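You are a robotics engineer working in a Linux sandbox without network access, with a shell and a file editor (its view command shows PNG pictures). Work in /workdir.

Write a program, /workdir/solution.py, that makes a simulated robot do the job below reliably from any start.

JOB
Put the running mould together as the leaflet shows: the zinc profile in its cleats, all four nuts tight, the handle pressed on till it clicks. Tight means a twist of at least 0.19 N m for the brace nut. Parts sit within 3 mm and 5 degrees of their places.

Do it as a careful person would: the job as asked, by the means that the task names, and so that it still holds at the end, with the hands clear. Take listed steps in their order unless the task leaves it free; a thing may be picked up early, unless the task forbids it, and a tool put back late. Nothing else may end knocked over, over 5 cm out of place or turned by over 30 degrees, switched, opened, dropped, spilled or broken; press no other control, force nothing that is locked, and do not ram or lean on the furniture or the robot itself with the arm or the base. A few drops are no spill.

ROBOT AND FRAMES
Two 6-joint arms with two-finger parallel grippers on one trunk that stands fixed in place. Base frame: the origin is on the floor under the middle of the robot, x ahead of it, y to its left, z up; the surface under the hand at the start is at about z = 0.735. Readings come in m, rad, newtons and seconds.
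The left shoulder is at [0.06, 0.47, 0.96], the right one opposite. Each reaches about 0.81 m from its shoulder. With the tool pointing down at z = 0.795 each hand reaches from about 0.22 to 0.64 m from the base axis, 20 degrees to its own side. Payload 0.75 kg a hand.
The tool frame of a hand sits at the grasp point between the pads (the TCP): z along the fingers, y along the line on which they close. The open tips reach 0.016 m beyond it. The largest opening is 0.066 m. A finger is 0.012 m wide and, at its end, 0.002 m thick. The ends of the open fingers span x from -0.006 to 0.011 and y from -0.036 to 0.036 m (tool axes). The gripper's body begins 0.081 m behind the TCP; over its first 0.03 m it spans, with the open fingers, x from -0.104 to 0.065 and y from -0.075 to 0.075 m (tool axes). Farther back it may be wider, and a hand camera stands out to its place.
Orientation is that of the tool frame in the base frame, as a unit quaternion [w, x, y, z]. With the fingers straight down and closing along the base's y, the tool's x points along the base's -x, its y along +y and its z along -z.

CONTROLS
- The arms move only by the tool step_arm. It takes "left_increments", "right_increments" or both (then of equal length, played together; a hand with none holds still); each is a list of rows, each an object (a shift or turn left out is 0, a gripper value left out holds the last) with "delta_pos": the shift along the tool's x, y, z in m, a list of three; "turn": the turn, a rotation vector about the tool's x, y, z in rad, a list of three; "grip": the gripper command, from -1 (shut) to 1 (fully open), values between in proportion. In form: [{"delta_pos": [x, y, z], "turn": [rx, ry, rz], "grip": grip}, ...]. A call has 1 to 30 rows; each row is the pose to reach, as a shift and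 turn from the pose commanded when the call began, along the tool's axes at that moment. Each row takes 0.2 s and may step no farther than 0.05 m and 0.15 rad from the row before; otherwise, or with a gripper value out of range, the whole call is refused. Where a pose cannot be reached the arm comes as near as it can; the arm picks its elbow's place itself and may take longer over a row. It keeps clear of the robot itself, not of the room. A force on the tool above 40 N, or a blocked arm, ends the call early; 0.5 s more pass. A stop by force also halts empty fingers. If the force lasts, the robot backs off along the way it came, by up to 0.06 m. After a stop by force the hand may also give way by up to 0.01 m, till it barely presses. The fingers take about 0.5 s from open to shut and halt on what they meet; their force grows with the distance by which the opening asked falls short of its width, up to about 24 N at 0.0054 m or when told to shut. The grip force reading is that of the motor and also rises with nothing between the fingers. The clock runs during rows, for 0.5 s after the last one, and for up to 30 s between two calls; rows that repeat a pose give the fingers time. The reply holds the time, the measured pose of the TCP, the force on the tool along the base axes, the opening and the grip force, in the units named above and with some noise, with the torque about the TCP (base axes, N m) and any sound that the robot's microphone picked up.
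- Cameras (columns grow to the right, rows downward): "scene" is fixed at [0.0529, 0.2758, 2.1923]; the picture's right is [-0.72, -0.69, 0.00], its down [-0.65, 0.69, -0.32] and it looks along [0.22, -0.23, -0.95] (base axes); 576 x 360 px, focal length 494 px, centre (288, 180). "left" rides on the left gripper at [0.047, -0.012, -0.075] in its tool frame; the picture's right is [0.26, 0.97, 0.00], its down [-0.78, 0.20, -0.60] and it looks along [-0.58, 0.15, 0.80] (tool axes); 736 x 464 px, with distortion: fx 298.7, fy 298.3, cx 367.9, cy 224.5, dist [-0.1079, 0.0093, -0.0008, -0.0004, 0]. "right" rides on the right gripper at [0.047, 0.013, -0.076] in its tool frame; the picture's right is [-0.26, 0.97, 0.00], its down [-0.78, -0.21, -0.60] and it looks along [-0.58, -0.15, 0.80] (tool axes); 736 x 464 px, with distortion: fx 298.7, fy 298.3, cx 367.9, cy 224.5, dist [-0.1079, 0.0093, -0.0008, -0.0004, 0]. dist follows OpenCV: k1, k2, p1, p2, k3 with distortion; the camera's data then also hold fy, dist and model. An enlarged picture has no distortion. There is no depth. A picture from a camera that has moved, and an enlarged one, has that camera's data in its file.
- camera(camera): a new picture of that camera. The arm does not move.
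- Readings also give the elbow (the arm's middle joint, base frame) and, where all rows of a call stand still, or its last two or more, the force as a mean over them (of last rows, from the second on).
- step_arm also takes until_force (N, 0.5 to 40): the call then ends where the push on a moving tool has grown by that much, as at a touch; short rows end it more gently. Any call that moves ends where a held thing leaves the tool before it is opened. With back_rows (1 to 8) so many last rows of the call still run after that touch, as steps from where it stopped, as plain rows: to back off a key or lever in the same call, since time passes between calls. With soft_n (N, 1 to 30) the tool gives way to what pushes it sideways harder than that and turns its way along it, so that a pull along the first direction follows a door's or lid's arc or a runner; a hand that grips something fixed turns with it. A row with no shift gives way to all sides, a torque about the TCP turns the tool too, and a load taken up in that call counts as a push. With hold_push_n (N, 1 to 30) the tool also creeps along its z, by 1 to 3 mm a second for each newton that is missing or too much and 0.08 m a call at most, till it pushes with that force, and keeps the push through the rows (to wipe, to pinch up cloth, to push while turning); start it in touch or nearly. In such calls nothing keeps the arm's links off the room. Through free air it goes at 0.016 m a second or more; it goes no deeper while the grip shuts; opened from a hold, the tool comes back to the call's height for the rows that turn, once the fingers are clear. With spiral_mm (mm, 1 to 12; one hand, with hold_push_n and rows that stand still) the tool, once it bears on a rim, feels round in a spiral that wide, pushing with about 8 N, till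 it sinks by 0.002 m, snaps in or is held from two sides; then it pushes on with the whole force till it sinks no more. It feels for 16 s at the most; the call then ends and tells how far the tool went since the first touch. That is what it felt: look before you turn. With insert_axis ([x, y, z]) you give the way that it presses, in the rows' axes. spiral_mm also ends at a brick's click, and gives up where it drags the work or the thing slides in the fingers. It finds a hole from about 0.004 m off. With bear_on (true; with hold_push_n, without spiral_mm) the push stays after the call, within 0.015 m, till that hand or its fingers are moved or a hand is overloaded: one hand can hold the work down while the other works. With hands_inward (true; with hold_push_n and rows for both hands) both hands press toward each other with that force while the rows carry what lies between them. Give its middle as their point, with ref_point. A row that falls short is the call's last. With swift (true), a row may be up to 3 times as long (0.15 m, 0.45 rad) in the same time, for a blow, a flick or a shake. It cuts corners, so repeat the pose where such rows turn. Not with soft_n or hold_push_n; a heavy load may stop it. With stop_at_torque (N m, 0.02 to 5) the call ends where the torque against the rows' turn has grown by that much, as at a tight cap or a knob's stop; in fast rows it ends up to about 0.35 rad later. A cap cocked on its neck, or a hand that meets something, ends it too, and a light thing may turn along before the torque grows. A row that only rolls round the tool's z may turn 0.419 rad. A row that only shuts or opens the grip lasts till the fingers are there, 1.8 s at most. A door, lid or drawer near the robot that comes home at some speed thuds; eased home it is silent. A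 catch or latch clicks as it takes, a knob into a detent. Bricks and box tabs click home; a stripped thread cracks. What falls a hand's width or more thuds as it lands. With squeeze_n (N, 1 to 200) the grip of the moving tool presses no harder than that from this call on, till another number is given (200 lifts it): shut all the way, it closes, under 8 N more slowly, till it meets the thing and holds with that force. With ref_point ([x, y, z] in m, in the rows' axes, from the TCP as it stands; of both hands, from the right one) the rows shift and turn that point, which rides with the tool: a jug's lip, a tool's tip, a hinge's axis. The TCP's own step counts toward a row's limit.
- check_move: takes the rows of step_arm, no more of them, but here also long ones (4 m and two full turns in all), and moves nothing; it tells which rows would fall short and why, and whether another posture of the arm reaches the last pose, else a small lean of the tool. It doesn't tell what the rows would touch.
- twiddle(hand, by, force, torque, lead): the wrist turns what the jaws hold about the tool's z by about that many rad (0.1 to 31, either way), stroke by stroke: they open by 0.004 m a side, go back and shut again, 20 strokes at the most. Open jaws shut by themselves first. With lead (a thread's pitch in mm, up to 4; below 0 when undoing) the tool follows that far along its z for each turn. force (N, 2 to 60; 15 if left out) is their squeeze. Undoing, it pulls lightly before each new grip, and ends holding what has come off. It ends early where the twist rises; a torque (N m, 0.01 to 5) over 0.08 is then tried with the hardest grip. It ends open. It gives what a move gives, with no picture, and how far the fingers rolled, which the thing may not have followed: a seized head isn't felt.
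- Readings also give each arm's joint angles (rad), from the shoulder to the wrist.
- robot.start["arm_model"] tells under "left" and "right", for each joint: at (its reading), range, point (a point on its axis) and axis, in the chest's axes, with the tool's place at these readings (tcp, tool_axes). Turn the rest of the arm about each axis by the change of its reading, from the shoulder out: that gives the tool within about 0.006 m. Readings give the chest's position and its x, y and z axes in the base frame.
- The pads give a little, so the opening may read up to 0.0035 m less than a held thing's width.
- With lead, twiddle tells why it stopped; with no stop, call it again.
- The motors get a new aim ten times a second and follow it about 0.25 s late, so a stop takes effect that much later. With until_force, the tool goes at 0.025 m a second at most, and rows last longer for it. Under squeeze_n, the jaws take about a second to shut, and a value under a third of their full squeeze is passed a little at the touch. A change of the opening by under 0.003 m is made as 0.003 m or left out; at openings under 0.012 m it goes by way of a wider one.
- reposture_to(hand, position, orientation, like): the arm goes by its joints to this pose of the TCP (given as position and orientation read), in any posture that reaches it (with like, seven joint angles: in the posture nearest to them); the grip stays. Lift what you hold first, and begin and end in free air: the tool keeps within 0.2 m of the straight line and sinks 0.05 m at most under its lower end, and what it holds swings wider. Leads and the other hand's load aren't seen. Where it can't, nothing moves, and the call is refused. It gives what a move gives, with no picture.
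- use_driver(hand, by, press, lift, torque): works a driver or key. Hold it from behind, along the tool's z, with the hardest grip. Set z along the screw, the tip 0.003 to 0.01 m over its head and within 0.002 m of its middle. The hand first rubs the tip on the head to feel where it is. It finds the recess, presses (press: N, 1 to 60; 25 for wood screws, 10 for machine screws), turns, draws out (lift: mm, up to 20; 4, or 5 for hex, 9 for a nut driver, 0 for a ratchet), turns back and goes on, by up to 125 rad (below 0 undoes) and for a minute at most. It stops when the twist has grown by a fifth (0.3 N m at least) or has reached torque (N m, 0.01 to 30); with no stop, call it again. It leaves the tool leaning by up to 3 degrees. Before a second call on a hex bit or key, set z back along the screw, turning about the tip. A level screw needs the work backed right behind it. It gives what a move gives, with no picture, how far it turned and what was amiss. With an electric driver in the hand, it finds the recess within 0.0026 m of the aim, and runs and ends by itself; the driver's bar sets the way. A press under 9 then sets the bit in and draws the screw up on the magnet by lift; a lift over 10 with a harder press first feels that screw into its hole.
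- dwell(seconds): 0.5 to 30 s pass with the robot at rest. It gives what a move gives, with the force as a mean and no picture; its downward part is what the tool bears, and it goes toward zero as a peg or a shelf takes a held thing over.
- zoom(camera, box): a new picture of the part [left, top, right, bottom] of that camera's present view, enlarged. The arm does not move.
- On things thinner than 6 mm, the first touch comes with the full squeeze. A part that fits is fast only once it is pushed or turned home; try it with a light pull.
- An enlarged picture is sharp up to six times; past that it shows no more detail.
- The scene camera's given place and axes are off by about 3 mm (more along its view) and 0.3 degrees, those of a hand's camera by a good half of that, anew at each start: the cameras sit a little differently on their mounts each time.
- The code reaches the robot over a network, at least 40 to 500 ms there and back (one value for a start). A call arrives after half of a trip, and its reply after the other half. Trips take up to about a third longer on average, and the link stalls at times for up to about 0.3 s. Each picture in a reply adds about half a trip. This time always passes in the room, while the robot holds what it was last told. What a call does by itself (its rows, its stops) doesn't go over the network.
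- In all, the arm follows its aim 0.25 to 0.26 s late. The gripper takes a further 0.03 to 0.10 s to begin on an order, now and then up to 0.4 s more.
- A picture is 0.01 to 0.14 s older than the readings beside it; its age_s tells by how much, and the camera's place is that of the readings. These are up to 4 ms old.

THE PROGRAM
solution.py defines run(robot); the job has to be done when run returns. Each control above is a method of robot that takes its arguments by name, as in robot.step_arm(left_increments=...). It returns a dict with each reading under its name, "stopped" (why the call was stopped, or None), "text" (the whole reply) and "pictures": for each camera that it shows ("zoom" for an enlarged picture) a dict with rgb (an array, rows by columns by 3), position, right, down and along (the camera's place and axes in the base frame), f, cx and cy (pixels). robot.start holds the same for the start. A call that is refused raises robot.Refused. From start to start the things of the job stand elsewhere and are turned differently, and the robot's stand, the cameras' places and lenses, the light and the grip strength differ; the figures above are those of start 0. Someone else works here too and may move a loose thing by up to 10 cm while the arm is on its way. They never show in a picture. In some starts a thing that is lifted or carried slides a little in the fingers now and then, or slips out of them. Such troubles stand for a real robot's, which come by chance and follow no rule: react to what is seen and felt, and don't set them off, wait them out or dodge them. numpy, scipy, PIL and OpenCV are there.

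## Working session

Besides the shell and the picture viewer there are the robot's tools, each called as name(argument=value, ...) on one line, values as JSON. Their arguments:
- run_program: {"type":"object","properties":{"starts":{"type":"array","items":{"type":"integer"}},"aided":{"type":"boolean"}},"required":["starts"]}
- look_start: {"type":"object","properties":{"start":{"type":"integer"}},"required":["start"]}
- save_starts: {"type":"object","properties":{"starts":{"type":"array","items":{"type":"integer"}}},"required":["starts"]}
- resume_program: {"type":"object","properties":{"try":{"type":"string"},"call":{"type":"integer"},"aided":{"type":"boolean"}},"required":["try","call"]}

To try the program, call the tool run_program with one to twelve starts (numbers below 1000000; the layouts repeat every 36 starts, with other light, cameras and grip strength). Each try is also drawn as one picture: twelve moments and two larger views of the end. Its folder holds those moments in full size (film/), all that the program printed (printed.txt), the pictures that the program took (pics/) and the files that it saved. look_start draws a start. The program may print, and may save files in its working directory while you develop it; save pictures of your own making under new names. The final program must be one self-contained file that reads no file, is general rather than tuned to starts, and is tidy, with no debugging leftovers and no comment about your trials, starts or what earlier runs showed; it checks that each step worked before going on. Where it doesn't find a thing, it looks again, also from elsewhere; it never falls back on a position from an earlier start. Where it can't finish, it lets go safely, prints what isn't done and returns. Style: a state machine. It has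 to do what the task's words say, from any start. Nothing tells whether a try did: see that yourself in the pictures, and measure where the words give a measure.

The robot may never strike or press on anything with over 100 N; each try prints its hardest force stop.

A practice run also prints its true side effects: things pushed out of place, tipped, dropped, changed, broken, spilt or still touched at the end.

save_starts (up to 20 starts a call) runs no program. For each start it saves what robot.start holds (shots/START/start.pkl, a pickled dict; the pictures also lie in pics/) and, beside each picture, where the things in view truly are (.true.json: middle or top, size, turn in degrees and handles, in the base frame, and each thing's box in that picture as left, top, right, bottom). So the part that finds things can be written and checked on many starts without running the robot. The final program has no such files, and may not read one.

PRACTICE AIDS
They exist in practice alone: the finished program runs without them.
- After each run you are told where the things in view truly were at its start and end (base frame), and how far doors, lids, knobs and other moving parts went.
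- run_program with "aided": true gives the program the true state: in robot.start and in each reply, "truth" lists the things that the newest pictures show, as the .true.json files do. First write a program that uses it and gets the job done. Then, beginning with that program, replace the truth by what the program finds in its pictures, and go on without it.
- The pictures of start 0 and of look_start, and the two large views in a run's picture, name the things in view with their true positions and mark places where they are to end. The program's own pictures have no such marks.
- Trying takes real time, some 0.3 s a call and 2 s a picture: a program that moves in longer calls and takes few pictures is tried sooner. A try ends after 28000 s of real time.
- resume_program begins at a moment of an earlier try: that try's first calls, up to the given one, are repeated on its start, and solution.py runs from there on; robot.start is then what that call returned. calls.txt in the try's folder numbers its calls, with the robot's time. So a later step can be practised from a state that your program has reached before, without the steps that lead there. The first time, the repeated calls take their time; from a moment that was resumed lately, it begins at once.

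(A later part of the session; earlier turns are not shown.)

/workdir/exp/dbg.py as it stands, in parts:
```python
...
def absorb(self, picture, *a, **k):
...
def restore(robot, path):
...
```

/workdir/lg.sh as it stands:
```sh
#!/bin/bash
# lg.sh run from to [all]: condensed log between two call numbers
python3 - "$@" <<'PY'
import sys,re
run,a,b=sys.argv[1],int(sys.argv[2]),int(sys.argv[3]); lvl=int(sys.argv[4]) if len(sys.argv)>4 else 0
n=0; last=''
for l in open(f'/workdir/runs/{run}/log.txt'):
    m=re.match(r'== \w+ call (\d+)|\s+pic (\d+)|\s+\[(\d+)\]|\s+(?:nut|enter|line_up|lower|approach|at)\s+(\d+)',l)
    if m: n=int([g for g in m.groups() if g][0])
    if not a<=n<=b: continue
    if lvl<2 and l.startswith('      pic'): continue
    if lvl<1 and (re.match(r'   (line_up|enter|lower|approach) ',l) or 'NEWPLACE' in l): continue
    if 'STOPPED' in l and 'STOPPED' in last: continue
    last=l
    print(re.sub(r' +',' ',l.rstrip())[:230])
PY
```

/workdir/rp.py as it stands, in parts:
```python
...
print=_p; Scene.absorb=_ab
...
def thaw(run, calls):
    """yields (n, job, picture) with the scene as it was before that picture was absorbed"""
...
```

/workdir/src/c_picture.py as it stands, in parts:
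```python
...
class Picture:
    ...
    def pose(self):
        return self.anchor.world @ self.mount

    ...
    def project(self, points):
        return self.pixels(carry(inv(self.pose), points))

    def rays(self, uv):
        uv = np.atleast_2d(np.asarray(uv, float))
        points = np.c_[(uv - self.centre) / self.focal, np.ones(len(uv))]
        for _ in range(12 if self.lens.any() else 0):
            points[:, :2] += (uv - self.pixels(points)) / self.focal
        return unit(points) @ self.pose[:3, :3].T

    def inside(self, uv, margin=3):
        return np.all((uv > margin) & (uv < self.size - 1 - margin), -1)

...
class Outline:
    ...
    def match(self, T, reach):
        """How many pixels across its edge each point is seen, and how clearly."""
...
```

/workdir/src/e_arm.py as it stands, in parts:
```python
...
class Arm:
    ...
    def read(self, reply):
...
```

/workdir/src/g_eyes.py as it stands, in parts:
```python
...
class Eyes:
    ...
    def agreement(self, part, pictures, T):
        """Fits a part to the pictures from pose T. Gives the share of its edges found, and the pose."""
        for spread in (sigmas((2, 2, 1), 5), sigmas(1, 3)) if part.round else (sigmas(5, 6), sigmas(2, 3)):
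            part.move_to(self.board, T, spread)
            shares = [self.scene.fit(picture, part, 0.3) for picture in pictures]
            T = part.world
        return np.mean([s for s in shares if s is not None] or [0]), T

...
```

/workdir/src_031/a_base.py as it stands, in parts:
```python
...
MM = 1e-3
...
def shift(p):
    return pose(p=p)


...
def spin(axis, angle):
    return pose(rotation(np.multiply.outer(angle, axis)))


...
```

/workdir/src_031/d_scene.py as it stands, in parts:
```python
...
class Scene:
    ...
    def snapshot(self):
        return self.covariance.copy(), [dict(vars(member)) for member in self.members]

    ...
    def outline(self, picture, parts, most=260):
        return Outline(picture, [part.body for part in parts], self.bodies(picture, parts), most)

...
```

```bash
cd /workdir && grep -v "^      pic" runs/035_start71/log.txt | sed -n '385,399p;417,440p' | cut -c1-220; grep -n "" runs/035_start71/calls.txt | sed -n '1590,1600p' | cut -c1-200
```

```text
== tighten call 1274 t 1769 cpu 459
   upright right hold w18 slant 52 cost 2.1
   closed start 1285 17.5 38.9
   nut 1287 [0.  0.1 6.3] slipper [426.1  47.3 744.5] 0.0
   nut 1297 [-0.3 -0.1  5.5] slipper [426.5  47.2 744.5] 0.0
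   nut 1308 [-0.3 -0.1  4.7] slipper [426.5  47.3 744.5] 0.1
   nut 1322 [-0.3 -0.1  3.9] slipper [426.3  47.1 744.5] 0.0
   nut 1331 [-0.1  0.   3. ] slipper [425.7  45.8 744.5] -0.5
   nut 1345 [ 0.  -0.   2.2] slipper [425.2  45.  744.5] -0.6
   nut 1358 [-0.  -0.1  1.4] slipper [424.8  44.7 744.5] -0.8
   snug False turned 36.3 firm 0.00 w 25.7 6 8 8 5
   nut 1371 [-0.1 -0.1  0.5] slipper [424.6  44.6 744.5] -0.9
   snug True turned 38.6 firm 0.32 w 24.1 6 8 8 5 6 8 4 7 2 6 7 10 6 18 19 29 34 36
   nut 1396 [-0.1 -0.   0.3] slipper [424.6  44.4 744.4] -0.9
== tick call 1398 t 1941 cpu 466
== tighten call 1441 t 1990 cpu 476
   upright right hold w18 slant 22 cost 0.7
   closed start 1454 17.5 40.1
   nut 1456 [ 0.5 -0.1  6.3] slipper [423.7  44.2 744.2] -0.9
   nut 1468 [0.  0.  5.5] slipper [423.9  44.  744.2] -0.5
   nut 1477 [0.  0.  4.6] slipper [423.8  44.  744.3] -0.6
   nut 1491 [ 0.2 -0.3  3.8] slipper [424.   43.9 744.3] -0.7
   nut 1505 [ 0.7 -0.3  2.9] slipper [423.8  44.  744.3] -0.9
   nut 1519 [ 0.7 -0.3  2.1] slipper [423.8  43.9 744.3] -0.9
   nut 1532 [ 0.5 -0.4  1.3] slipper [424.2  43.9 744.3] -0.7
   snug False turned 36.4 firm 0.00 w 25.7 0 1 6 3 3
   nut 1547 [ 0.5 -0.4  0.5] slipper [424.2  43.8 744.3] -0.4
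   snug False turned 41.5 firm 0.00 w 24.1 0 1 6 3 3 7 2 3 1 3 5 6 3 3 5 2 4 6 5 2 2 2 3 1 4 6 0 6 -2 6 2
   nut 1585 [-0.3 -0.3  0.3] slipper [424.6  44.  744.3] -0.2
   [1591] UNSETTLED stroke right 3.3 f [ 7.5  7.9 -1.7] lag [  3.9  30.3 -18.6   1.1  12.6  -0.1]
   snug False turned 46.7 firm 0.00 w 24.3 6 0 6 -2 6 2 -2 3 4 -1 6 5 3 3 8 7 -2 6 -2 9 6 4 -3 5 5 5 4 0 4 0 1 0
   nut 1623 [-0.1 -0.5  0.3] slipper [425.   44.1 744.3] 0.1
   snug False turned 51.9 firm 0.00 w 25.9 4 0 4 0 1 0 -4 1 1 5 -1 6 5 2 3 7 2 5 1 1 4 3 3 4 4 -2 2 4 4 2 4 6
   nut 1661 [-0.1  0.1  0.3] slipper [424.7  44.  744.3] -0.2
   snug False turned 57.1 firm 0.00 w 24.1 2 4 4 2 4 6 -1 -2 -3 7 2 8 1 -2 0 -1 1 0 5 2 2 4 2 2 2 6 7 3 9 9 4 9
   nut 1694 [0.2 0.1 0.3] slipper [424.9  44.1 744.3] -0.2
   snug False turned 62.3 firm 0.00 w 25.7 7 3 9 9 4 9 3 5 0 8 5 7 0 1 1 -1 4 1 5 2 7 0 8 2 6 9 6 9 4 7 -2 7
   nut 1730 [0.5 0.  0.3] slipper [424.8  44.2 744.3] -0.2
   snug False turned 67.5 firm 0.00 w 24.1 6 9 4 7 -2 7 6 8 2 0 6 2 5 1 4 9 3 4 4 2 -1 3 0 2 -2 0 -1 1 3 1 4 -3
1590:1590 2191.1 s step_arm
1591:1591 2191.8 s step_arm
1592:1592 2193.2 s step_arm
1593:1593 2194.4 s step_arm
1594:1594 2195.6 s step_arm
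1595:1595 2196.8 s step_arm
1596:1596 2198.0 s step_arm
1597:1597 2199.2 s step_arm
1598:1598 2200.4 s step_arm
1599:1599 2201.5 s step_arm
1600:1600 2202.7 s step_arm
```

```bash
cd /workdir && grep -n "SOUND\|STOPPED" runs/035_start71/log.txt | head -20 | cut -c1-200; cat pf.py; cat mont.py; python mont.py m.png 3 0.55 1 $(./pf.py 035_start71 1455 1467 1504 1546 1584 1622); cat runs/035_start71/printed.txt | head -40; ls runs/035_start71 | grep -v "^o\|^cp"
```

```text
#!/usr/bin/env python3
# pf.py run call... : file names of the pictures taken at these calls
import sys,glob,re
run=sys.argv[1]
calls=[int(l.split()[0]) for l in open(f'/workdir/runs/{run}/calls.txt') if l.split()[-1] in('camera','zoom')]
fs=sorted(glob.glob(f'/workdir/runs/{run}/pics/*.png'),key=lambda f:int(re.match(r'\d+',f.split('/')[-1]).group()))
k=len(fs)-len(calls)
print(" ".join(fs[calls.index(int(c))+k] for c in sys.argv[2:]))
import sys,cv2,numpy as np
# mont.py out cols scale rot files...
out=sys.argv[1]; cols=int(sys.argv[2]); sc=float(sys.argv[3]); rot=int(sys.argv[4]); fs=sys.argv[5:]
im=[]
for f in fs:
    i=cv2.imread(f)
    if rot: i=i[::-1,::-1].copy()
    i=(255*(i/255.)**0.75).astype(np.uint8)
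    if sc!=1: i=cv2.resize(i,None,fx=sc,fy=sc,interpolation=cv2.INTER_AREA)
    cv2.putText(i,f.split('/')[-1][:-4],(3,14),0,0.5,(0,255,255),1); im.append(i)
H=max(i.shape[0] for i in im);W=max(i.shape[1] for i in im)
im=[cv2.copyMakeBorder(i,0,H-i.shape[0],0,W-i.shape[1],0) for i in im]
while len(im)%cols: im.append(np.zeros_like(im[0]))
cv2.imwrite(out,np.vstack([np.hstack(im[k:k+cols]) for k in range(0,len(im),cols)]))
Setback in set_down: the stock is not where it was
Setback in stand_up: the fingers did not get hold of the stock
Setback in stand_up: the fingers did not get hold of the stock
Setback in stand_up: the stock has moved
Setback in stand_up: the stock does not hang upright
Setback in set_down: the stock is not where it was
Setback in set_down: the stock is not where it was
Setback in tighten: the nut does not run down
Setback in tighten: the nut does not run down
Setback in tighten: the nut does not run down
Setback in tighten: the nut does not run down
Setback in tighten: the nut does not run down
Setback in tighten: the nut does not run down
Setback in tighten: the nut does not run down
Setback in tighten: the nut does not run down
Setback in tighten: the nut does not run down
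Setback in tighten: the nut does not run down
Not done: a tight nut on the end stud
calls.txt
film
film.png
frames.pkl
log.txt
pics
printed.txt
solution.py
```

View /workdir/m.png

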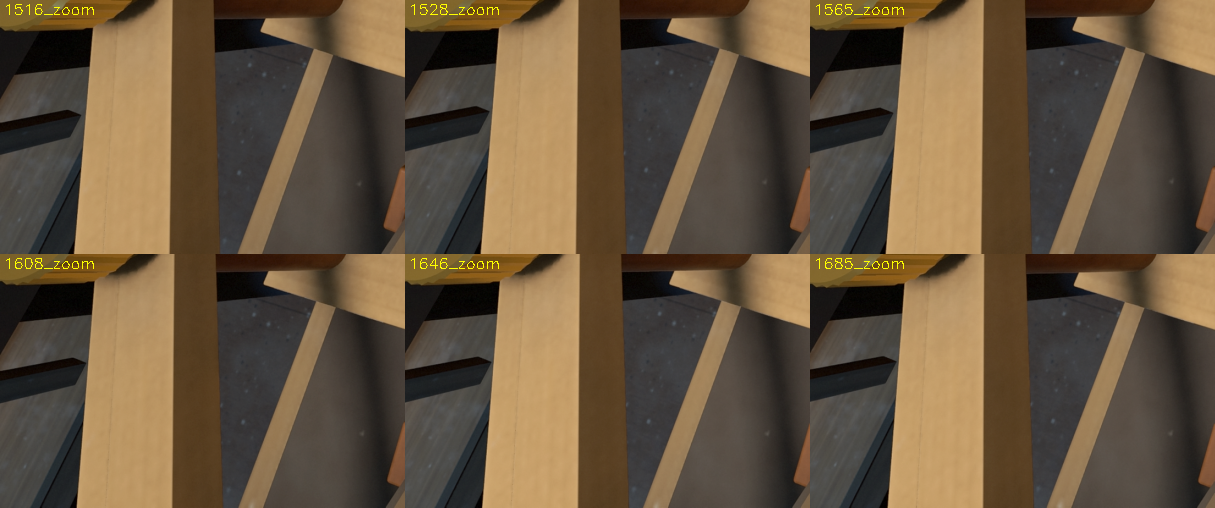

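```bash
cd /workdir && python - <<'E'
import cv2,subprocess,numpy as np
fs=subprocess.check_output('./pf.py 035_start71 1456 1468 1477 1491 1505 1519 1532 1547 1585 1623 1661 1694'.split()).decode().split()
ims=[]
for f in fs:
    i=cv2.imread(f)[::-1,::-1]; i=(255*(i/255.)**.75).astype(np.uint8)[100:330,250:560].copy(); cv2.putText(i,f.split('/')[-1][:-4],(3,14),0,.5,(0,255,255),1); ims.append(i)
cv2.imwrite('m.png',np.vstack([np.hstack(ims[k:k+4]) for k in range(0,12,4)]))
E
ls runs/035_start71/pics | sed -n 1,5p; ls runs/035_start71/pics | wc -l; du -sh runs; df -h /workdir | tail -1
```

```text
1008_zoom.json
1008_zoom.png
1009_left.json
1009_left.png
1017_zoom.json
1958
21G	runs
/dev/vda        252G   24G   59G  29% /
```

View /workdir/m.png

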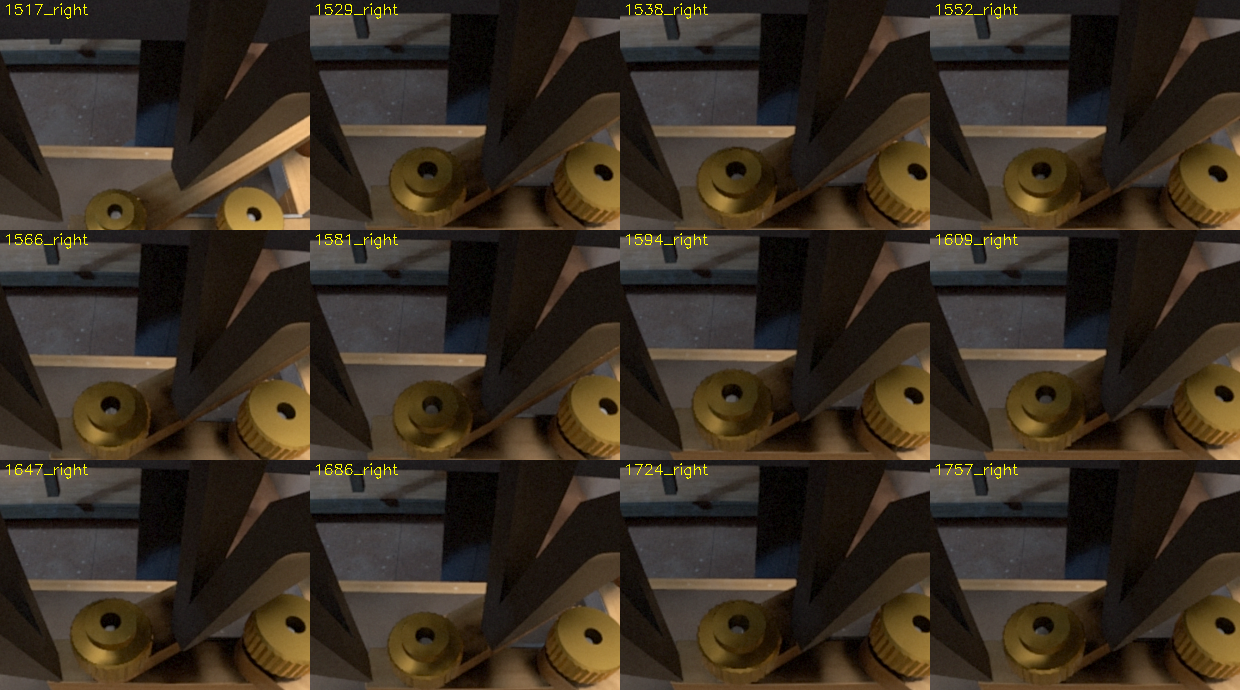

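```bash
cd /workdir && ./lg.sh 035_start71 1398 1470 2 | cut -c1-170 | head -48; grep -n "PLAN.*nut" runs/030_start71/log.txt runs/035_start71/log.txt | cut -c1-200
```

```text
== tick call 1398 t 1941 cpu 466
Done: a tight nut on the middle stud
== choose call 1398 t 1941 cpu 466
 PLAN fit nut by left cost 3.4 from [711.8 239.5 747.5] tilt 91 to [ 423.1 -113.8 844.6] slants 38 52 w 30.4
== pick call 1398 t 1941 cpu 466
 pic 1402 l f298 boar:1.00 leaf:1.00 nut:0.74
 pic 1404 l f298 boar:1.00 leaf:1.00 nut:0.71
 closed pick 1407 24.1 37.1
 pic 1409 l f298 boar:0.99 leaf:1.00 nut:0.68
 PLAN fit nut by left cost 1.9 from [710.4 241. 786.5] tilt 92 to [ 423.1 -113.8 844.6] slants 38 55 w 24.1
== fit call 1409 t 1960 cpu 467
 pic 1414 r f298 boar:0.90 slip:0.75 stoc:0.67 long:0.92 zinc:0.73 shor:0.87 nut:0.18 nut:0.83 leaf:0.99 nut:0.79 hand:0.01
 pic 1415 r f1577 slip:0.84 stoc:0.89 long:1.00 zinc:0.66 shor:0.67 nut:0.46 nut:0.91
 pic 1416 l f298 boar:0.85 slip:0.94 long:0.89 stoc:0.79 shor:0.98 nut:0.69 hand:0.00
 approach 1416 [ 0.8 -1.7 34.9] turn [-1.3 -3. 0.6] q3 1.17 f [-2.1 4.7 2.2]
 pic 1418 r f1577 slip:0.95 stoc:0.96 long:0.93 zinc:0.80 nut:0.57
 pic 1419 l f298 boar:0.85 slip:0.93 long:0.95 stoc:0.90 shor:1.00 nut:0.66 hand:0.00
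 line_up 1419 [-0.6 0.6 15.8] turn [0.3 0.4 0.3] q3 1.15 f [-4.9 11. 0.8]
 pic 1421 r f1579 slip:0.96 stoc:0.97 long:0.92 zinc:0.76 nut:0.55
 pic 1422 l f298 boar:0.85 slip:0.96 long:0.97 stoc:0.88 shor:1.00 nut:0.70 hand:0.00
 line_up 1422 [ 0.1 -0.4 14.4] turn [0.1 0.4 0. ] q3 1.15 f [0. 0.2 2.6]
 pic 1424 r f1584 slip:0.97 stoc:0.97 long:0.97 zinc:0.80 nut:0.59
 pic 1425 l f298 boar:0.85 slip:0.96 long:0.97 stoc:0.90 shor:1.00 nut:0.66 hand:0.00
 enter 1425 [ 0.5 -0.2 13.5] turn [0.2 0.3 0.3] q3 1.15 f [-0.6 -0.1 1.3]
 pic 1427 r f1584 slip:0.96 stoc:0.98 long:0.94 zinc:0.90 nut:0.60
 pic 1428 l f298 boar:0.86 slip:0.91 long:0.93 stoc:0.80 shor:1.00 nut:0.70 hand:0.00
 enter 1428 [-0.3 0.2 11.5] turn [0.6 0.7 0.2] q3 1.15 f [-1.7 3.4 2.7]
 pic 1430 r f1579 slip:0.96 stoc:0.97 long:0.92 zinc:0.86 nut:0.61
 pic 1431 l f298 boar:0.85 slip:0.92 long:0.93 stoc:0.79 shor:1.00 nut:0.71 hand:0.00
 enter 1431 [-0.7 0.4 9.4] turn [0.9 1.2 0.2] q3 1.15 f [-2.9 6.2 2.9]
 pic 1433 r f1601 slip:0.94 stoc:0.97 long:0.88 zinc:0.88 nut:0.60
 pic 1434 l f298 boar:0.85 slip:0.92 long:0.96 stoc:0.87 shor:1.00 nut:0.76 hand:0.00
 enter 1434 [-0.4 0. 6.4] turn [ 0.6 1.2 -0. ] q3 1.16 f [ 0.3 -3. 4.3]
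== check call 1436 t 1990 cpu 474
 pic 1437 r f298 boar:0.83 slip:0.81 stoc:0.82 long:0.84 zinc:0.91 shor:0.69 pill:1.00 pill:0.93 nut:0.23 nut:0.93 leaf:1.00 hand:0.01
 pic 1438 r f298 boar:0.82 slip:0.84 stoc:0.75 long:0.83 zinc:0.91 shor:0.76 pill:1.00 pill:0.99 nut:0.97 leaf:1.00 hand:0.01
 pic 1439 r f1595 slip:0.82 stoc:0.75 long:0.78 zinc:0.93 shor:0.93 pill:1.00 nut:0.87
 pic 1440 l f298 boar:0.83 slip:0.81 long:0.76 stoc:0.66 shor:1.00 nut:0.86 hand:0.00
 pic 1441 l f1042 slip:0.79 long:0.67 stoc:0.78 zinc:0.77
 rest True [-0. -0. 6.3] turn [-0. 0. 0.]
== choose call 1441 t 1990 cpu 476
== tighten call 1441 t 1990 cpu 476
 upright right hold w18 slant 22 cost 0.7
 pic 1447 l f298 boar:1.00 slip:0.94 stoc:0.83 long:0.98 shor:0.86 zinc:0.90 pill:0.97 pill:0.92 nut:0.76 nut:0.96
 pic 1449 l f298 boar:1.00 slip:0.96 stoc:0.90 long:0.99 shor:0.92 zinc:1.00 pill:0.99 pill:1.00 nut:0.78 nut:0.93
 closed start 1454 17.5 40.1
 pic 1455 l f548 boar:1.00 slip:0.98 stoc:1.00 long:1.00 zinc:1.00 pill:1.00 nut:0.91
 pic 1456 r f298 boar:0.97 slip:0.90 stoc:0.93 long:0.88 shor:0.82 zinc:0.99 pill:1.00 nut:0.47 nut:0.79
runs/030_start71/log.txt:66:   PLAN ferry nut by right cost 2.1 from [ 462.8 -122.7  744.1] tilt 0 to [ 503.7 -452.5  744.3] slants 0 0 w 66.1
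runs/030_start71/log.txt:72:   PLAN ferry nut by right cost 0.2 from [ 463.8 -123.5  791.6] tilt 2 to [ 503.7 -452.5  744.3] slants 1 2 w 24.8
runs/030_start71/log.txt:78:   PLAN ferry nut by left cost 2.8 from [334.3  57.  744.3] tilt 0 to [383.6 387.6 744.3] slants 0 0 w 33.7
runs/030_start71/log.txt:84:   PLAN ferry nut by left cost 0.0 from [333.3  57.6 785.9] tilt 2 to [383.6 387.6 744.3] slants 0 2 w 25.9
runs/035_start71/log.txt:563:   PLAN fit nut by left cost 0.5 from [384.8 387.3 744.5] tilt 0 to [524.4 144.9 845. ] slants 7 7 w 34.4
runs/035_start71/log.txt:569:   PLAN fit nut by left cost 0.3 from [384.8 385.8 789.5] tilt 3 to [524.4 144.8 845. ] slants 8 4 w 25.6
runs/035_start71/log.txt:639:   PLAN fit nut by right cost 2.5 from [ 505.6 -452.4  744. ] tilt 0 to [322.8 149.4 845.3] slants 30 30 w 38.5
runs/035_start71/log.txt:645:   PLAN fit nut by right cost 1.3 from [ 507.9 -449.6  793.7] tilt 1 to [322.8 149.4 845.3] slants 30 31 w 24.3
runs/035_start71/log.txt:734:   PLAN fit nut by right cost 0.5 from [ 542.4 -317.4  743.6] tilt 0 to [428.2 -52.9 845.2] slants 0 0 w 38.5
runs/035_start71/log.txt:740:   PLAN fit nut by right cost 0.3 from [ 541.4 -319.1  786.5] tilt 2 to [428.  -53.  845.2] slants 1 2 w 25.7
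runs/035_start71/log.txt:809:   PLAN fit nut by left cost 3.4 from [711.8 239.5 747.5] tilt 91 to [ 423.1 -113.8  844.6] slants 38 52 w 30.4
runs/035_start71/log.txt:815:   PLAN fit nut by left cost 1.9 from [710.4 241.  786.5] tilt 92 to [ 423.1 -113.8  844.6] slants 38 55 w 24.1
```

```bash
cd /workdir && ./lg.sh 035_start71 199 237 2 | cut -c1-170 | head -30;  ./lg.sh 035_start71 278 392 2 | grep -v "^ [a-z ]* \[" | cut -c1-170; ls runs/035_start71/o02[0-3]* runs/035_start71/o03[0-6]* | xargs -n1 basename | tr '\n' ' '
```

```text
 pic 199 r f298 boar:0.77 leaf:1.00 zinc:0.23 nut:0.04
 board [503.7 -42.3 748.7] tilt 0
 leaflet [835. -25.3 867.7] tilt 0
 slipper [419.4 11.7 797.4] tilt 0
 stock [ 553.8 -363.8 777.2] tilt 67
 zinc [ 509.8 -337.3 795. ] tilt 2
 long brace [598.9 258. 757. ] tilt 0
 short brace [538.9 258.1 757.1] tilt 0
 pillar [412.1 311. 774.7] tilt 0
 pillar [344.8 308.3 774.6] tilt 0
 nut [ 505. -452.4 752.2] tilt 0
 nut [384.7 387.4 752.4] tilt 0
 nut [704. 238.8 747.7] tilt 92
 nut [ 542.3 -317.5 751.8] tilt 0
 handle [ 609.2 -214.4 757.9] tilt 80
== choose call 199 t 355 cpu 43
 PLAN raise stock right 0.5 [ 0. -158. 97.] slant 1 [2.5 0. 9. ]
== stand_up call 199 t 355 cpu 44
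 pic 202 r f298 boar:0.88 stoc:0.86 zinc:0.23 nut:0.82 hand:0.96
 pic 204 r f298 boar:0.93 stoc:0.88 zinc:0.23 nut:0.91
 closed stand_up 211 62.6 5.2
 pic 222 r f298 boar:0.75 stoc:0.16 leaf:0.46 hand:0.80
 hangs [ 638.2 -361.5 840.9] tilt 27 w 4.9
== choose call 222 t 414 cpu 46
 PLAN ferry stock by right cost 1.6 from [ 665.6 -291.1 796.3] tilt 27 to [ 536.3 -456.8 744.2] slants 2 28 w 4.9
== set_down call 222 t 414 cpu 46
 [226] NEWPLACE leaflet [852. -28. 868.] -101.0 0
 pic 226 r f298 boar:0.87 stoc:0.16 leaf:0.23 long:1.00 shor:1.00 nut:0.93 nut:0.23
 pic 229 r f298 boar:0.86 stoc:0.08 leaf:0.72 zinc:0.06 long:0.96 shor:0.95 hand:1.00 nut:0.95
 [235] NEWPLACE stock [ 692. -300. 758.] 155.0 90
== choose call 278 t 529 cpu 137
 PLAN raise stock right 5.8 [ 0. -158. 97.] slant 23 [ 2.5 0. 12.5]
== stand_up call 278 t 529 cpu 137
 pic 281 r f298 boar:0.98 leaf:0.49 stoc:0.79 slip:0.87 zinc:0.23 hand:0.01 nut:0.87 nut:0.23
 pic 283 r f298 boar:0.99 leaf:0.56 stoc:0.71 slip:0.75 hand:0.01 nut:0.78
 closed stand_up 290 62.6 5.2
 pic 301 r f298 boar:0.96 stoc:0.23 zinc:0.23 slip:0.89 hand:0.01
 at 301 stand_up:2069 < stand_up:2518
Setback in stand_up: the stock does not hang upright
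== recover call 301 t 556 cpu 138
== choose call 301 t 556 cpu 138
 PLAN ferry stock by right cost 1.4 from [ 742.3 -369.3 803.9] tilt 1 to [ 536.3 -456.7 744.2] slants 23 23 w 4.7
== set_down call 301 t 556 cpu 139
 pic 305 r f298 boar:0.89 stoc:0.15 leaf:0.76 zinc:0.07 nut:0.79 nut:0.92
 pic 308 r f298 boar:0.99 stoc:0.13 leaf:0.75 zinc:0.08 hand:0.01 nut:0.93
 [313] NEWPLACE stock [ 698. -318. 753.] 133.0 90
 pic 313 r f298 boar:0.84 stoc:0.09 leaf:0.71 zinc:0.16 nut:0.86
 pic 314 r f226 boar:0.76 stoc:0.11 leaf:0.73 zinc:0.16 slip:0.61 nut:0.85
 at 314 check_lying:2006 < set_down:2106 < set_down:2530
Setback in set_down: the stock is not where it was
== recover call 314 t 582 cpu 142
== choose call 316 t 586 cpu 142
== search call 316 t 586 cpu 142
 pic 318 r f298 boar:0.77 leaf:0.68 zinc:0.20 slip:1.00 nut:0.88 nut:0.68
 pic 320 r f298 boar:0.77 leaf:0.75 zinc:0.21 hand:0.01 nut:0.90 nut:0.99
 pic 322 r f298 boar:0.77 leaf:0.90 zinc:0.23 nut:0.69 hand:0.04 nut:0.96 nut:0.81
== choose call 322 t 598 cpu 219
 PLAN raise stock right 5.5 [ 0. -158. 97.] slant 24 [ 2.5 0. 12.5]
== stand_up call 322 t 598 cpu 219
 pic 325 r f298 boar:0.97 leaf:0.23 stoc:0.81 slip:0.88 zinc:0.80 hand:0.04 nut:0.88
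 pic 327 r f298 boar:0.86 leaf:0.46 stoc:0.74 slip:0.90 hand:0.01 nut:0.76
 [333] UNSETTLED close_on right 3.7 f [-17.3 -4.9 1.5] lag [ 1.5 -24.4 26. 5.8 -13.6 -7.1]
 closed stand_up 334 62.6 5.4
 pic 345 r f298 boar:0.96 stoc:0.15 slip:0.77 shor:0.94 hand:0.00
== choose call 345 t 659 cpu 220
 PLAN ferry stock by right cost 1.7 from [ 722.4 -384.4 774.7] tilt 9 to [ 536.4 -456.6 744.2] slants 22 29 w 4.9
== set_down call 345 t 659 cpu 221
 pic 349 r f298 boar:0.84 stoc:0.05 leaf:0.66 zinc:0.18 nut:0.86
 pic 352 r f298 boar:0.89 stoc:0.05 leaf:0.68 zinc:0.06 nut:0.88
 [356] NEWPLACE stock [ 636. -363. 797.] 125.0 0
 pic 356 r f298 boar:0.72 leaf:0.64 stoc:0.07 zinc:0.18 nut:0.88
 pic 357 r f252 boar:0.72 leaf:0.64 stoc:0.08 zinc:0.20 nut:0.90
 at 357 check_lying:2006 < set_down:2106 < set_down:2530
Setback in set_down: the stock is not where it was
== recover call 357 t 684 cpu 224
== choose call 358 t 687 cpu 224
== search call 358 t 687 cpu 224
 pic 360 r f298 boar:0.69 leaf:0.68 zinc:0.23 slip:1.00 nut:0.92 nut:0.71
 pic 362 r f298 boar:0.79 leaf:0.75 zinc:0.23 hand:0.00 nut:0.88 nut:0.95
 pic 364 r f298 boar:0.69 leaf:0.92 zinc:0.19 nut:0.71 hand:0.12 nut:0.94 nut:0.85
== choose call 364 t 698 cpu 308
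 PLAN ferry slipper by left cost 1.1 from [419.4 11.3 744.9] tilt 0 to [419.4 42.8 744.2] slants 7 8 w 62.6
== pick call 364 t 698 cpu 314
 pic 368 l f298 boar:1.00 slip:0.92
 pic 370 l f298 boar:1.00 slip:0.91
 closed pick 377 49.7 30.8
 pic 379 l f298 boar:1.00 slip:0.92
 PLAN ferry slipper by left cost 0.3 from [418.6 14.9 780.8] tilt 1 to [419.4 42.8 744.2] slants 8 7 w 49.7
== set_down call 379 t 750 cpu 315
 pic 382 l f298 boar:1.00 slip:0.91
 pic 385 l f298 boar:1.00 slip:0.95
 pic 390 l f298 boar:1.00 slip:0.93
== choose call 390 t 761 cpu 316
 PLAN fit stock by right cost 1.2 from [ 676.8 -424.8 744.2] tilt 0 to [420. 43.9 744.3] slants 0 0 w 30.8
== pick call 390 t 761 cpu 318
o0202.jpg o0204.jpg o0222.jpg o0226.jpg o0229.jpg o0235.jpg o0236.jpg o0239.jpg o0301.jpg o0305.jpg o0308.jpg o0313.jpg o0314.jpg o0318.jpg o0320.jpg o0322.jpg o0325.jpg o0327.jpg o0345.jpg o0349.jpg o0352.jpg o0356.jpg o0357.jpg o0360.jpg o0362.jpg o0364.jpg o0368.jpg 
```

```bash
cd /workdir && R=runs/035_start71; python mont.py m.png 3 0.6 0 $R/o0204.jpg $R/o0222.jpg $R/o0226.jpg $R/o0283.jpg $R/o0301.jpg $R/o0305.jpg $R/o0327.jpg $R/o0345.jpg $R/o0349.jpg
```

```text
(no output)
```

View /workdir/m.png

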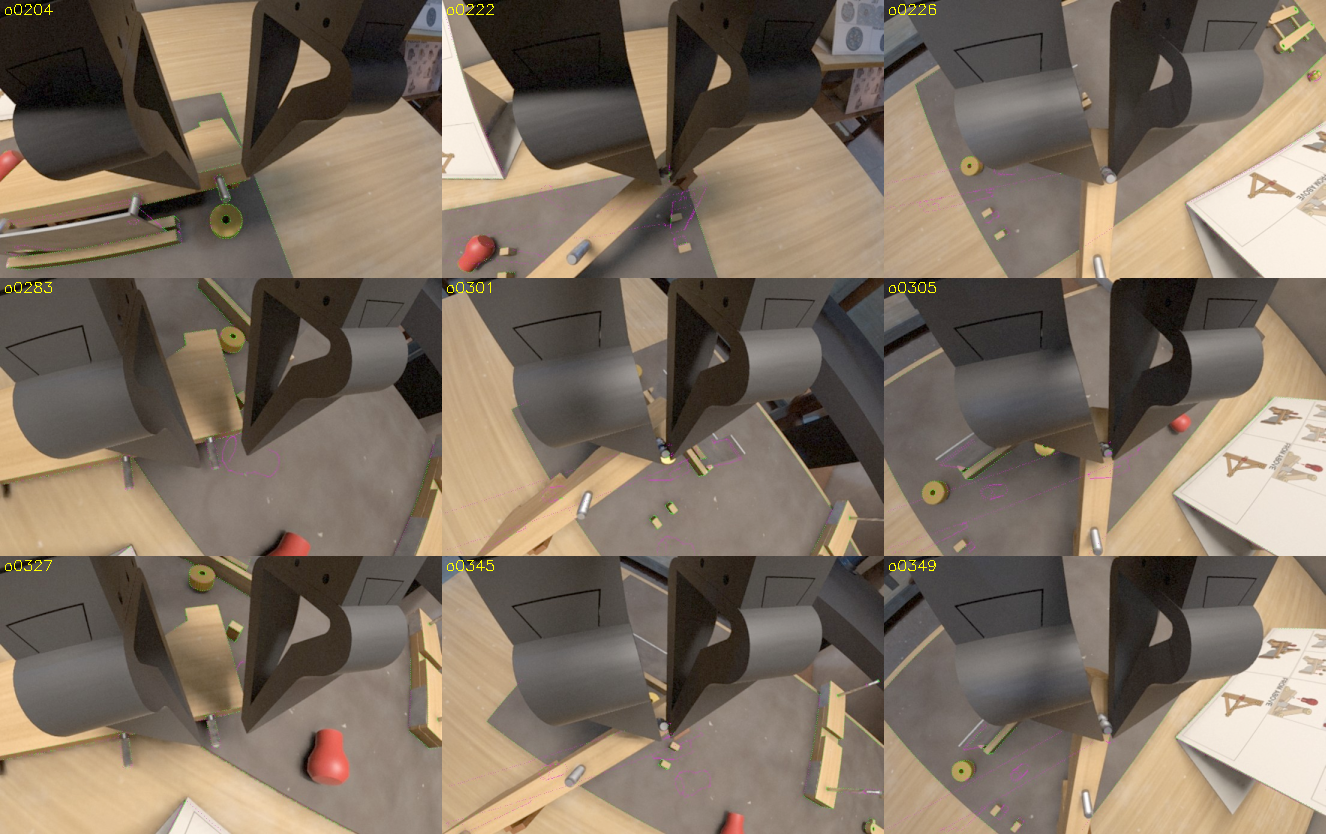

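```bash
cd /workdir && cat runs/03[012]_*/log.txt | grep "snug True" | awk '{print $4}' | sort -n | tr '\n' ' '; echo; cat > /tmp/flip.py <<'E'
import sys; A=sys.argv[1:]
exec(open('/workdir/rp.py').read())
def evidence(sc, part, pics):
    tot=0
    for p in pics:
        o=sc.outline(p,[part],2000)
        if len(o)>11:
            f,c=o.match(part.world,3); tot+=np.sum(2*c*(np.abs(f)<1.5)-1)
    return tot
for n,job,p in thaw(A[0],[int(a) for a in A[1:]]):
    sc=job.scene; sc.absorb(p); eye=p.pose[:3,3]; ray=p.rays(p.size/2)[0]
    for part in [q for q in sc.parts if q.kind=='nut' and q.known]:
        if not p.inside(p.project(part.centre),30): continue
        snap=sc.snapshot(); T=part.world; out=[]
        for flip in (0,np.pi):
            best=(-1e9,0)
            for al in (-5,0,5):
                sc.restore(snap); s,_=job.eyes.agreement(part,[p],T@shift(part.middle+al*MM*Z)@spin(X,flip)@shift(-part.middle))
                best=max(best,(evidence(sc,part,[p]),s))
            out.append('%.0f (%.2f)'%best)
        sc.restore(snap); print(n,'f%d'%p.focal[0],(part.centre/MM).round(),' | '.join(out))
E
python /tmp/flip.py 035_start71 1402 1404 1409 1418 1424 1433 1439 1440 1456 1468; ./lg.sh 035_start71 2101 2113 2 | cut -c1-140
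```

```text
38.1 38.1 38.1 38.1 38.2 38.2 38.2 38.3 38.4 38.4 38.4 38.4 38.4 38.5 38.5 38.5 38.5 38.6 38.6 38.6 38.7 38.7 38.7 38.7 38.7 38.7 38.7 38.7 38.7 38.7 38.7 38.8 38.8 38.8 38.8 38.8 38.8 38.8 38.8 38.8 38.8 38.9 38.9 38.9 38.9 38.9 38.9 38.9 38.9 38.9 38.9 39.0 39.0 39.0 39.0 39.0 39.1 39.1 39.1 39.1 39.1 39.1 39.1 39.1 39.1 39.1 39.1 39.1 39.2 39.2 39.2 39.2 39.2 39.2 39.2 39.2 39.2 39.2 39.2 39.2 39.2 39.2 39.2 39.2 39.3 39.3 39.3 39.3 39.3 39.3 39.3 39.3 39.3 39.3 39.3 39.4 39.4 39.4 39.4 39.4 39.4 39.4 39.4 39.5 39.6 39.6 39.7 40.0 40.4 45.1 
1402 f298 [703. 239. 747.] 90 (0.81) | 127 (0.87)
1404 f298 [703. 239. 747.] 90 (0.80) | 160 (0.89)
1409 f298 [702. 240. 786.] 86 (0.75) | 150 (0.84)
1418 f1577 [ 423. -113.  862.] 48 (0.69) | 152 (0.88)
1418 f1577 [424. -56. 847.] 0 (0.00) | 4 (0.59)
1424 f1584 [ 424. -114.  860.] 45 (0.70) | 155 (0.87)
1424 f1584 [424. -56. 847.] 0 (0.00) | 0 (0.00)
1433 f1601 [ 423. -114.  853.] 38 (0.68) | 151 (0.88)
1433 f1601 [424. -56. 846.] 0 (0.00) | 0 (0.00)
1439 f1595 [423. -56. 846.] 176 (0.89) | -60 (0.53)
1440 f298 [423. -56. 846.] 0 (0.00) | 0 (0.00)
1456 f298 [324.  46. 847.] 0 (0.00) | 0 (0.00)
1456 f298 [ 423. -114.  852.] 53 (0.69) | 117 (0.87)
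1456 f298 [423. -56. 846.] 117 (0.94) | 42 (0.63)
1468 f298 [324.  45. 847.] 0 (0.00) | 0 (0.00)
1468 f298 [ 424. -114.  852.] 52 (0.65) | 181 (0.87)
1468 f298 [424. -56. 847.] 106 (0.91) | 15 (0.56)
== choose call 2101 t 2802 cpu 498
== check call 2101 t 2802 cpu 498
 pic 2102 r f298 boar:1.00 slip:0.88 stoc:0.94 long:0.79 shor:0.93 zinc:0.97 pill:1.00 nut:0.63 nut:0.74
 pic 2103 r f298 boar:1.00 slip:0.90 stoc:0.87 long:0.68 shor:0.97 zinc:0.97 pill:1.00 nut:0.81
 pic 2104 r f873 slip:0.82 stoc:0.81 long:0.79 shor:0.94 zinc:0.96 nut:0.86
 pic 2105 l f298 boar:1.00 slip:0.88 stoc:0.89 long:0.96 shor:0.89 zinc:0.68 pill:0.97 pill:1.00 nut:0.80 nut:0.95
 pic 2106 l f1065 boar:1.00 slip:0.94 stoc:0.98 long:1.00 zinc:0.86
 NOTSEATED 2106
 pic 2109 r f298 boar:0.98 slip:0.83 stoc:0.71 long:0.86 zinc:0.67 shor:0.90 pill:0.97 pill:1.00 nut:0.93 nut:0.96 leaf:0.96 hand:0.01
 pic 2110 r f1353 slip:0.73 stoc:0.77 long:0.70 zinc:0.47 shor:0.99 nut:0.84
 pic 2112 r f298 boar:0.92 slip:0.81 long:0.77 stoc:0.76 zinc:0.93 shor:0.74 pill:1.00 nut:0.82 nut:0.94 leaf:0.82 hand:0.01
 pic 2113 r f1331 boar:1.00 slip:0.81 long:0.68 stoc:0.80 zinc:0.71 shor:0.99 nut:0.92
 rest True [ 0. -0. 0.3] turn [ 0. -0. 0.]
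== choose call 2113 t 2818 cpu 503
== tighten call 2113 t 2818 cpu 503
 upright right hold w18 slant 15 cost 0.4
```

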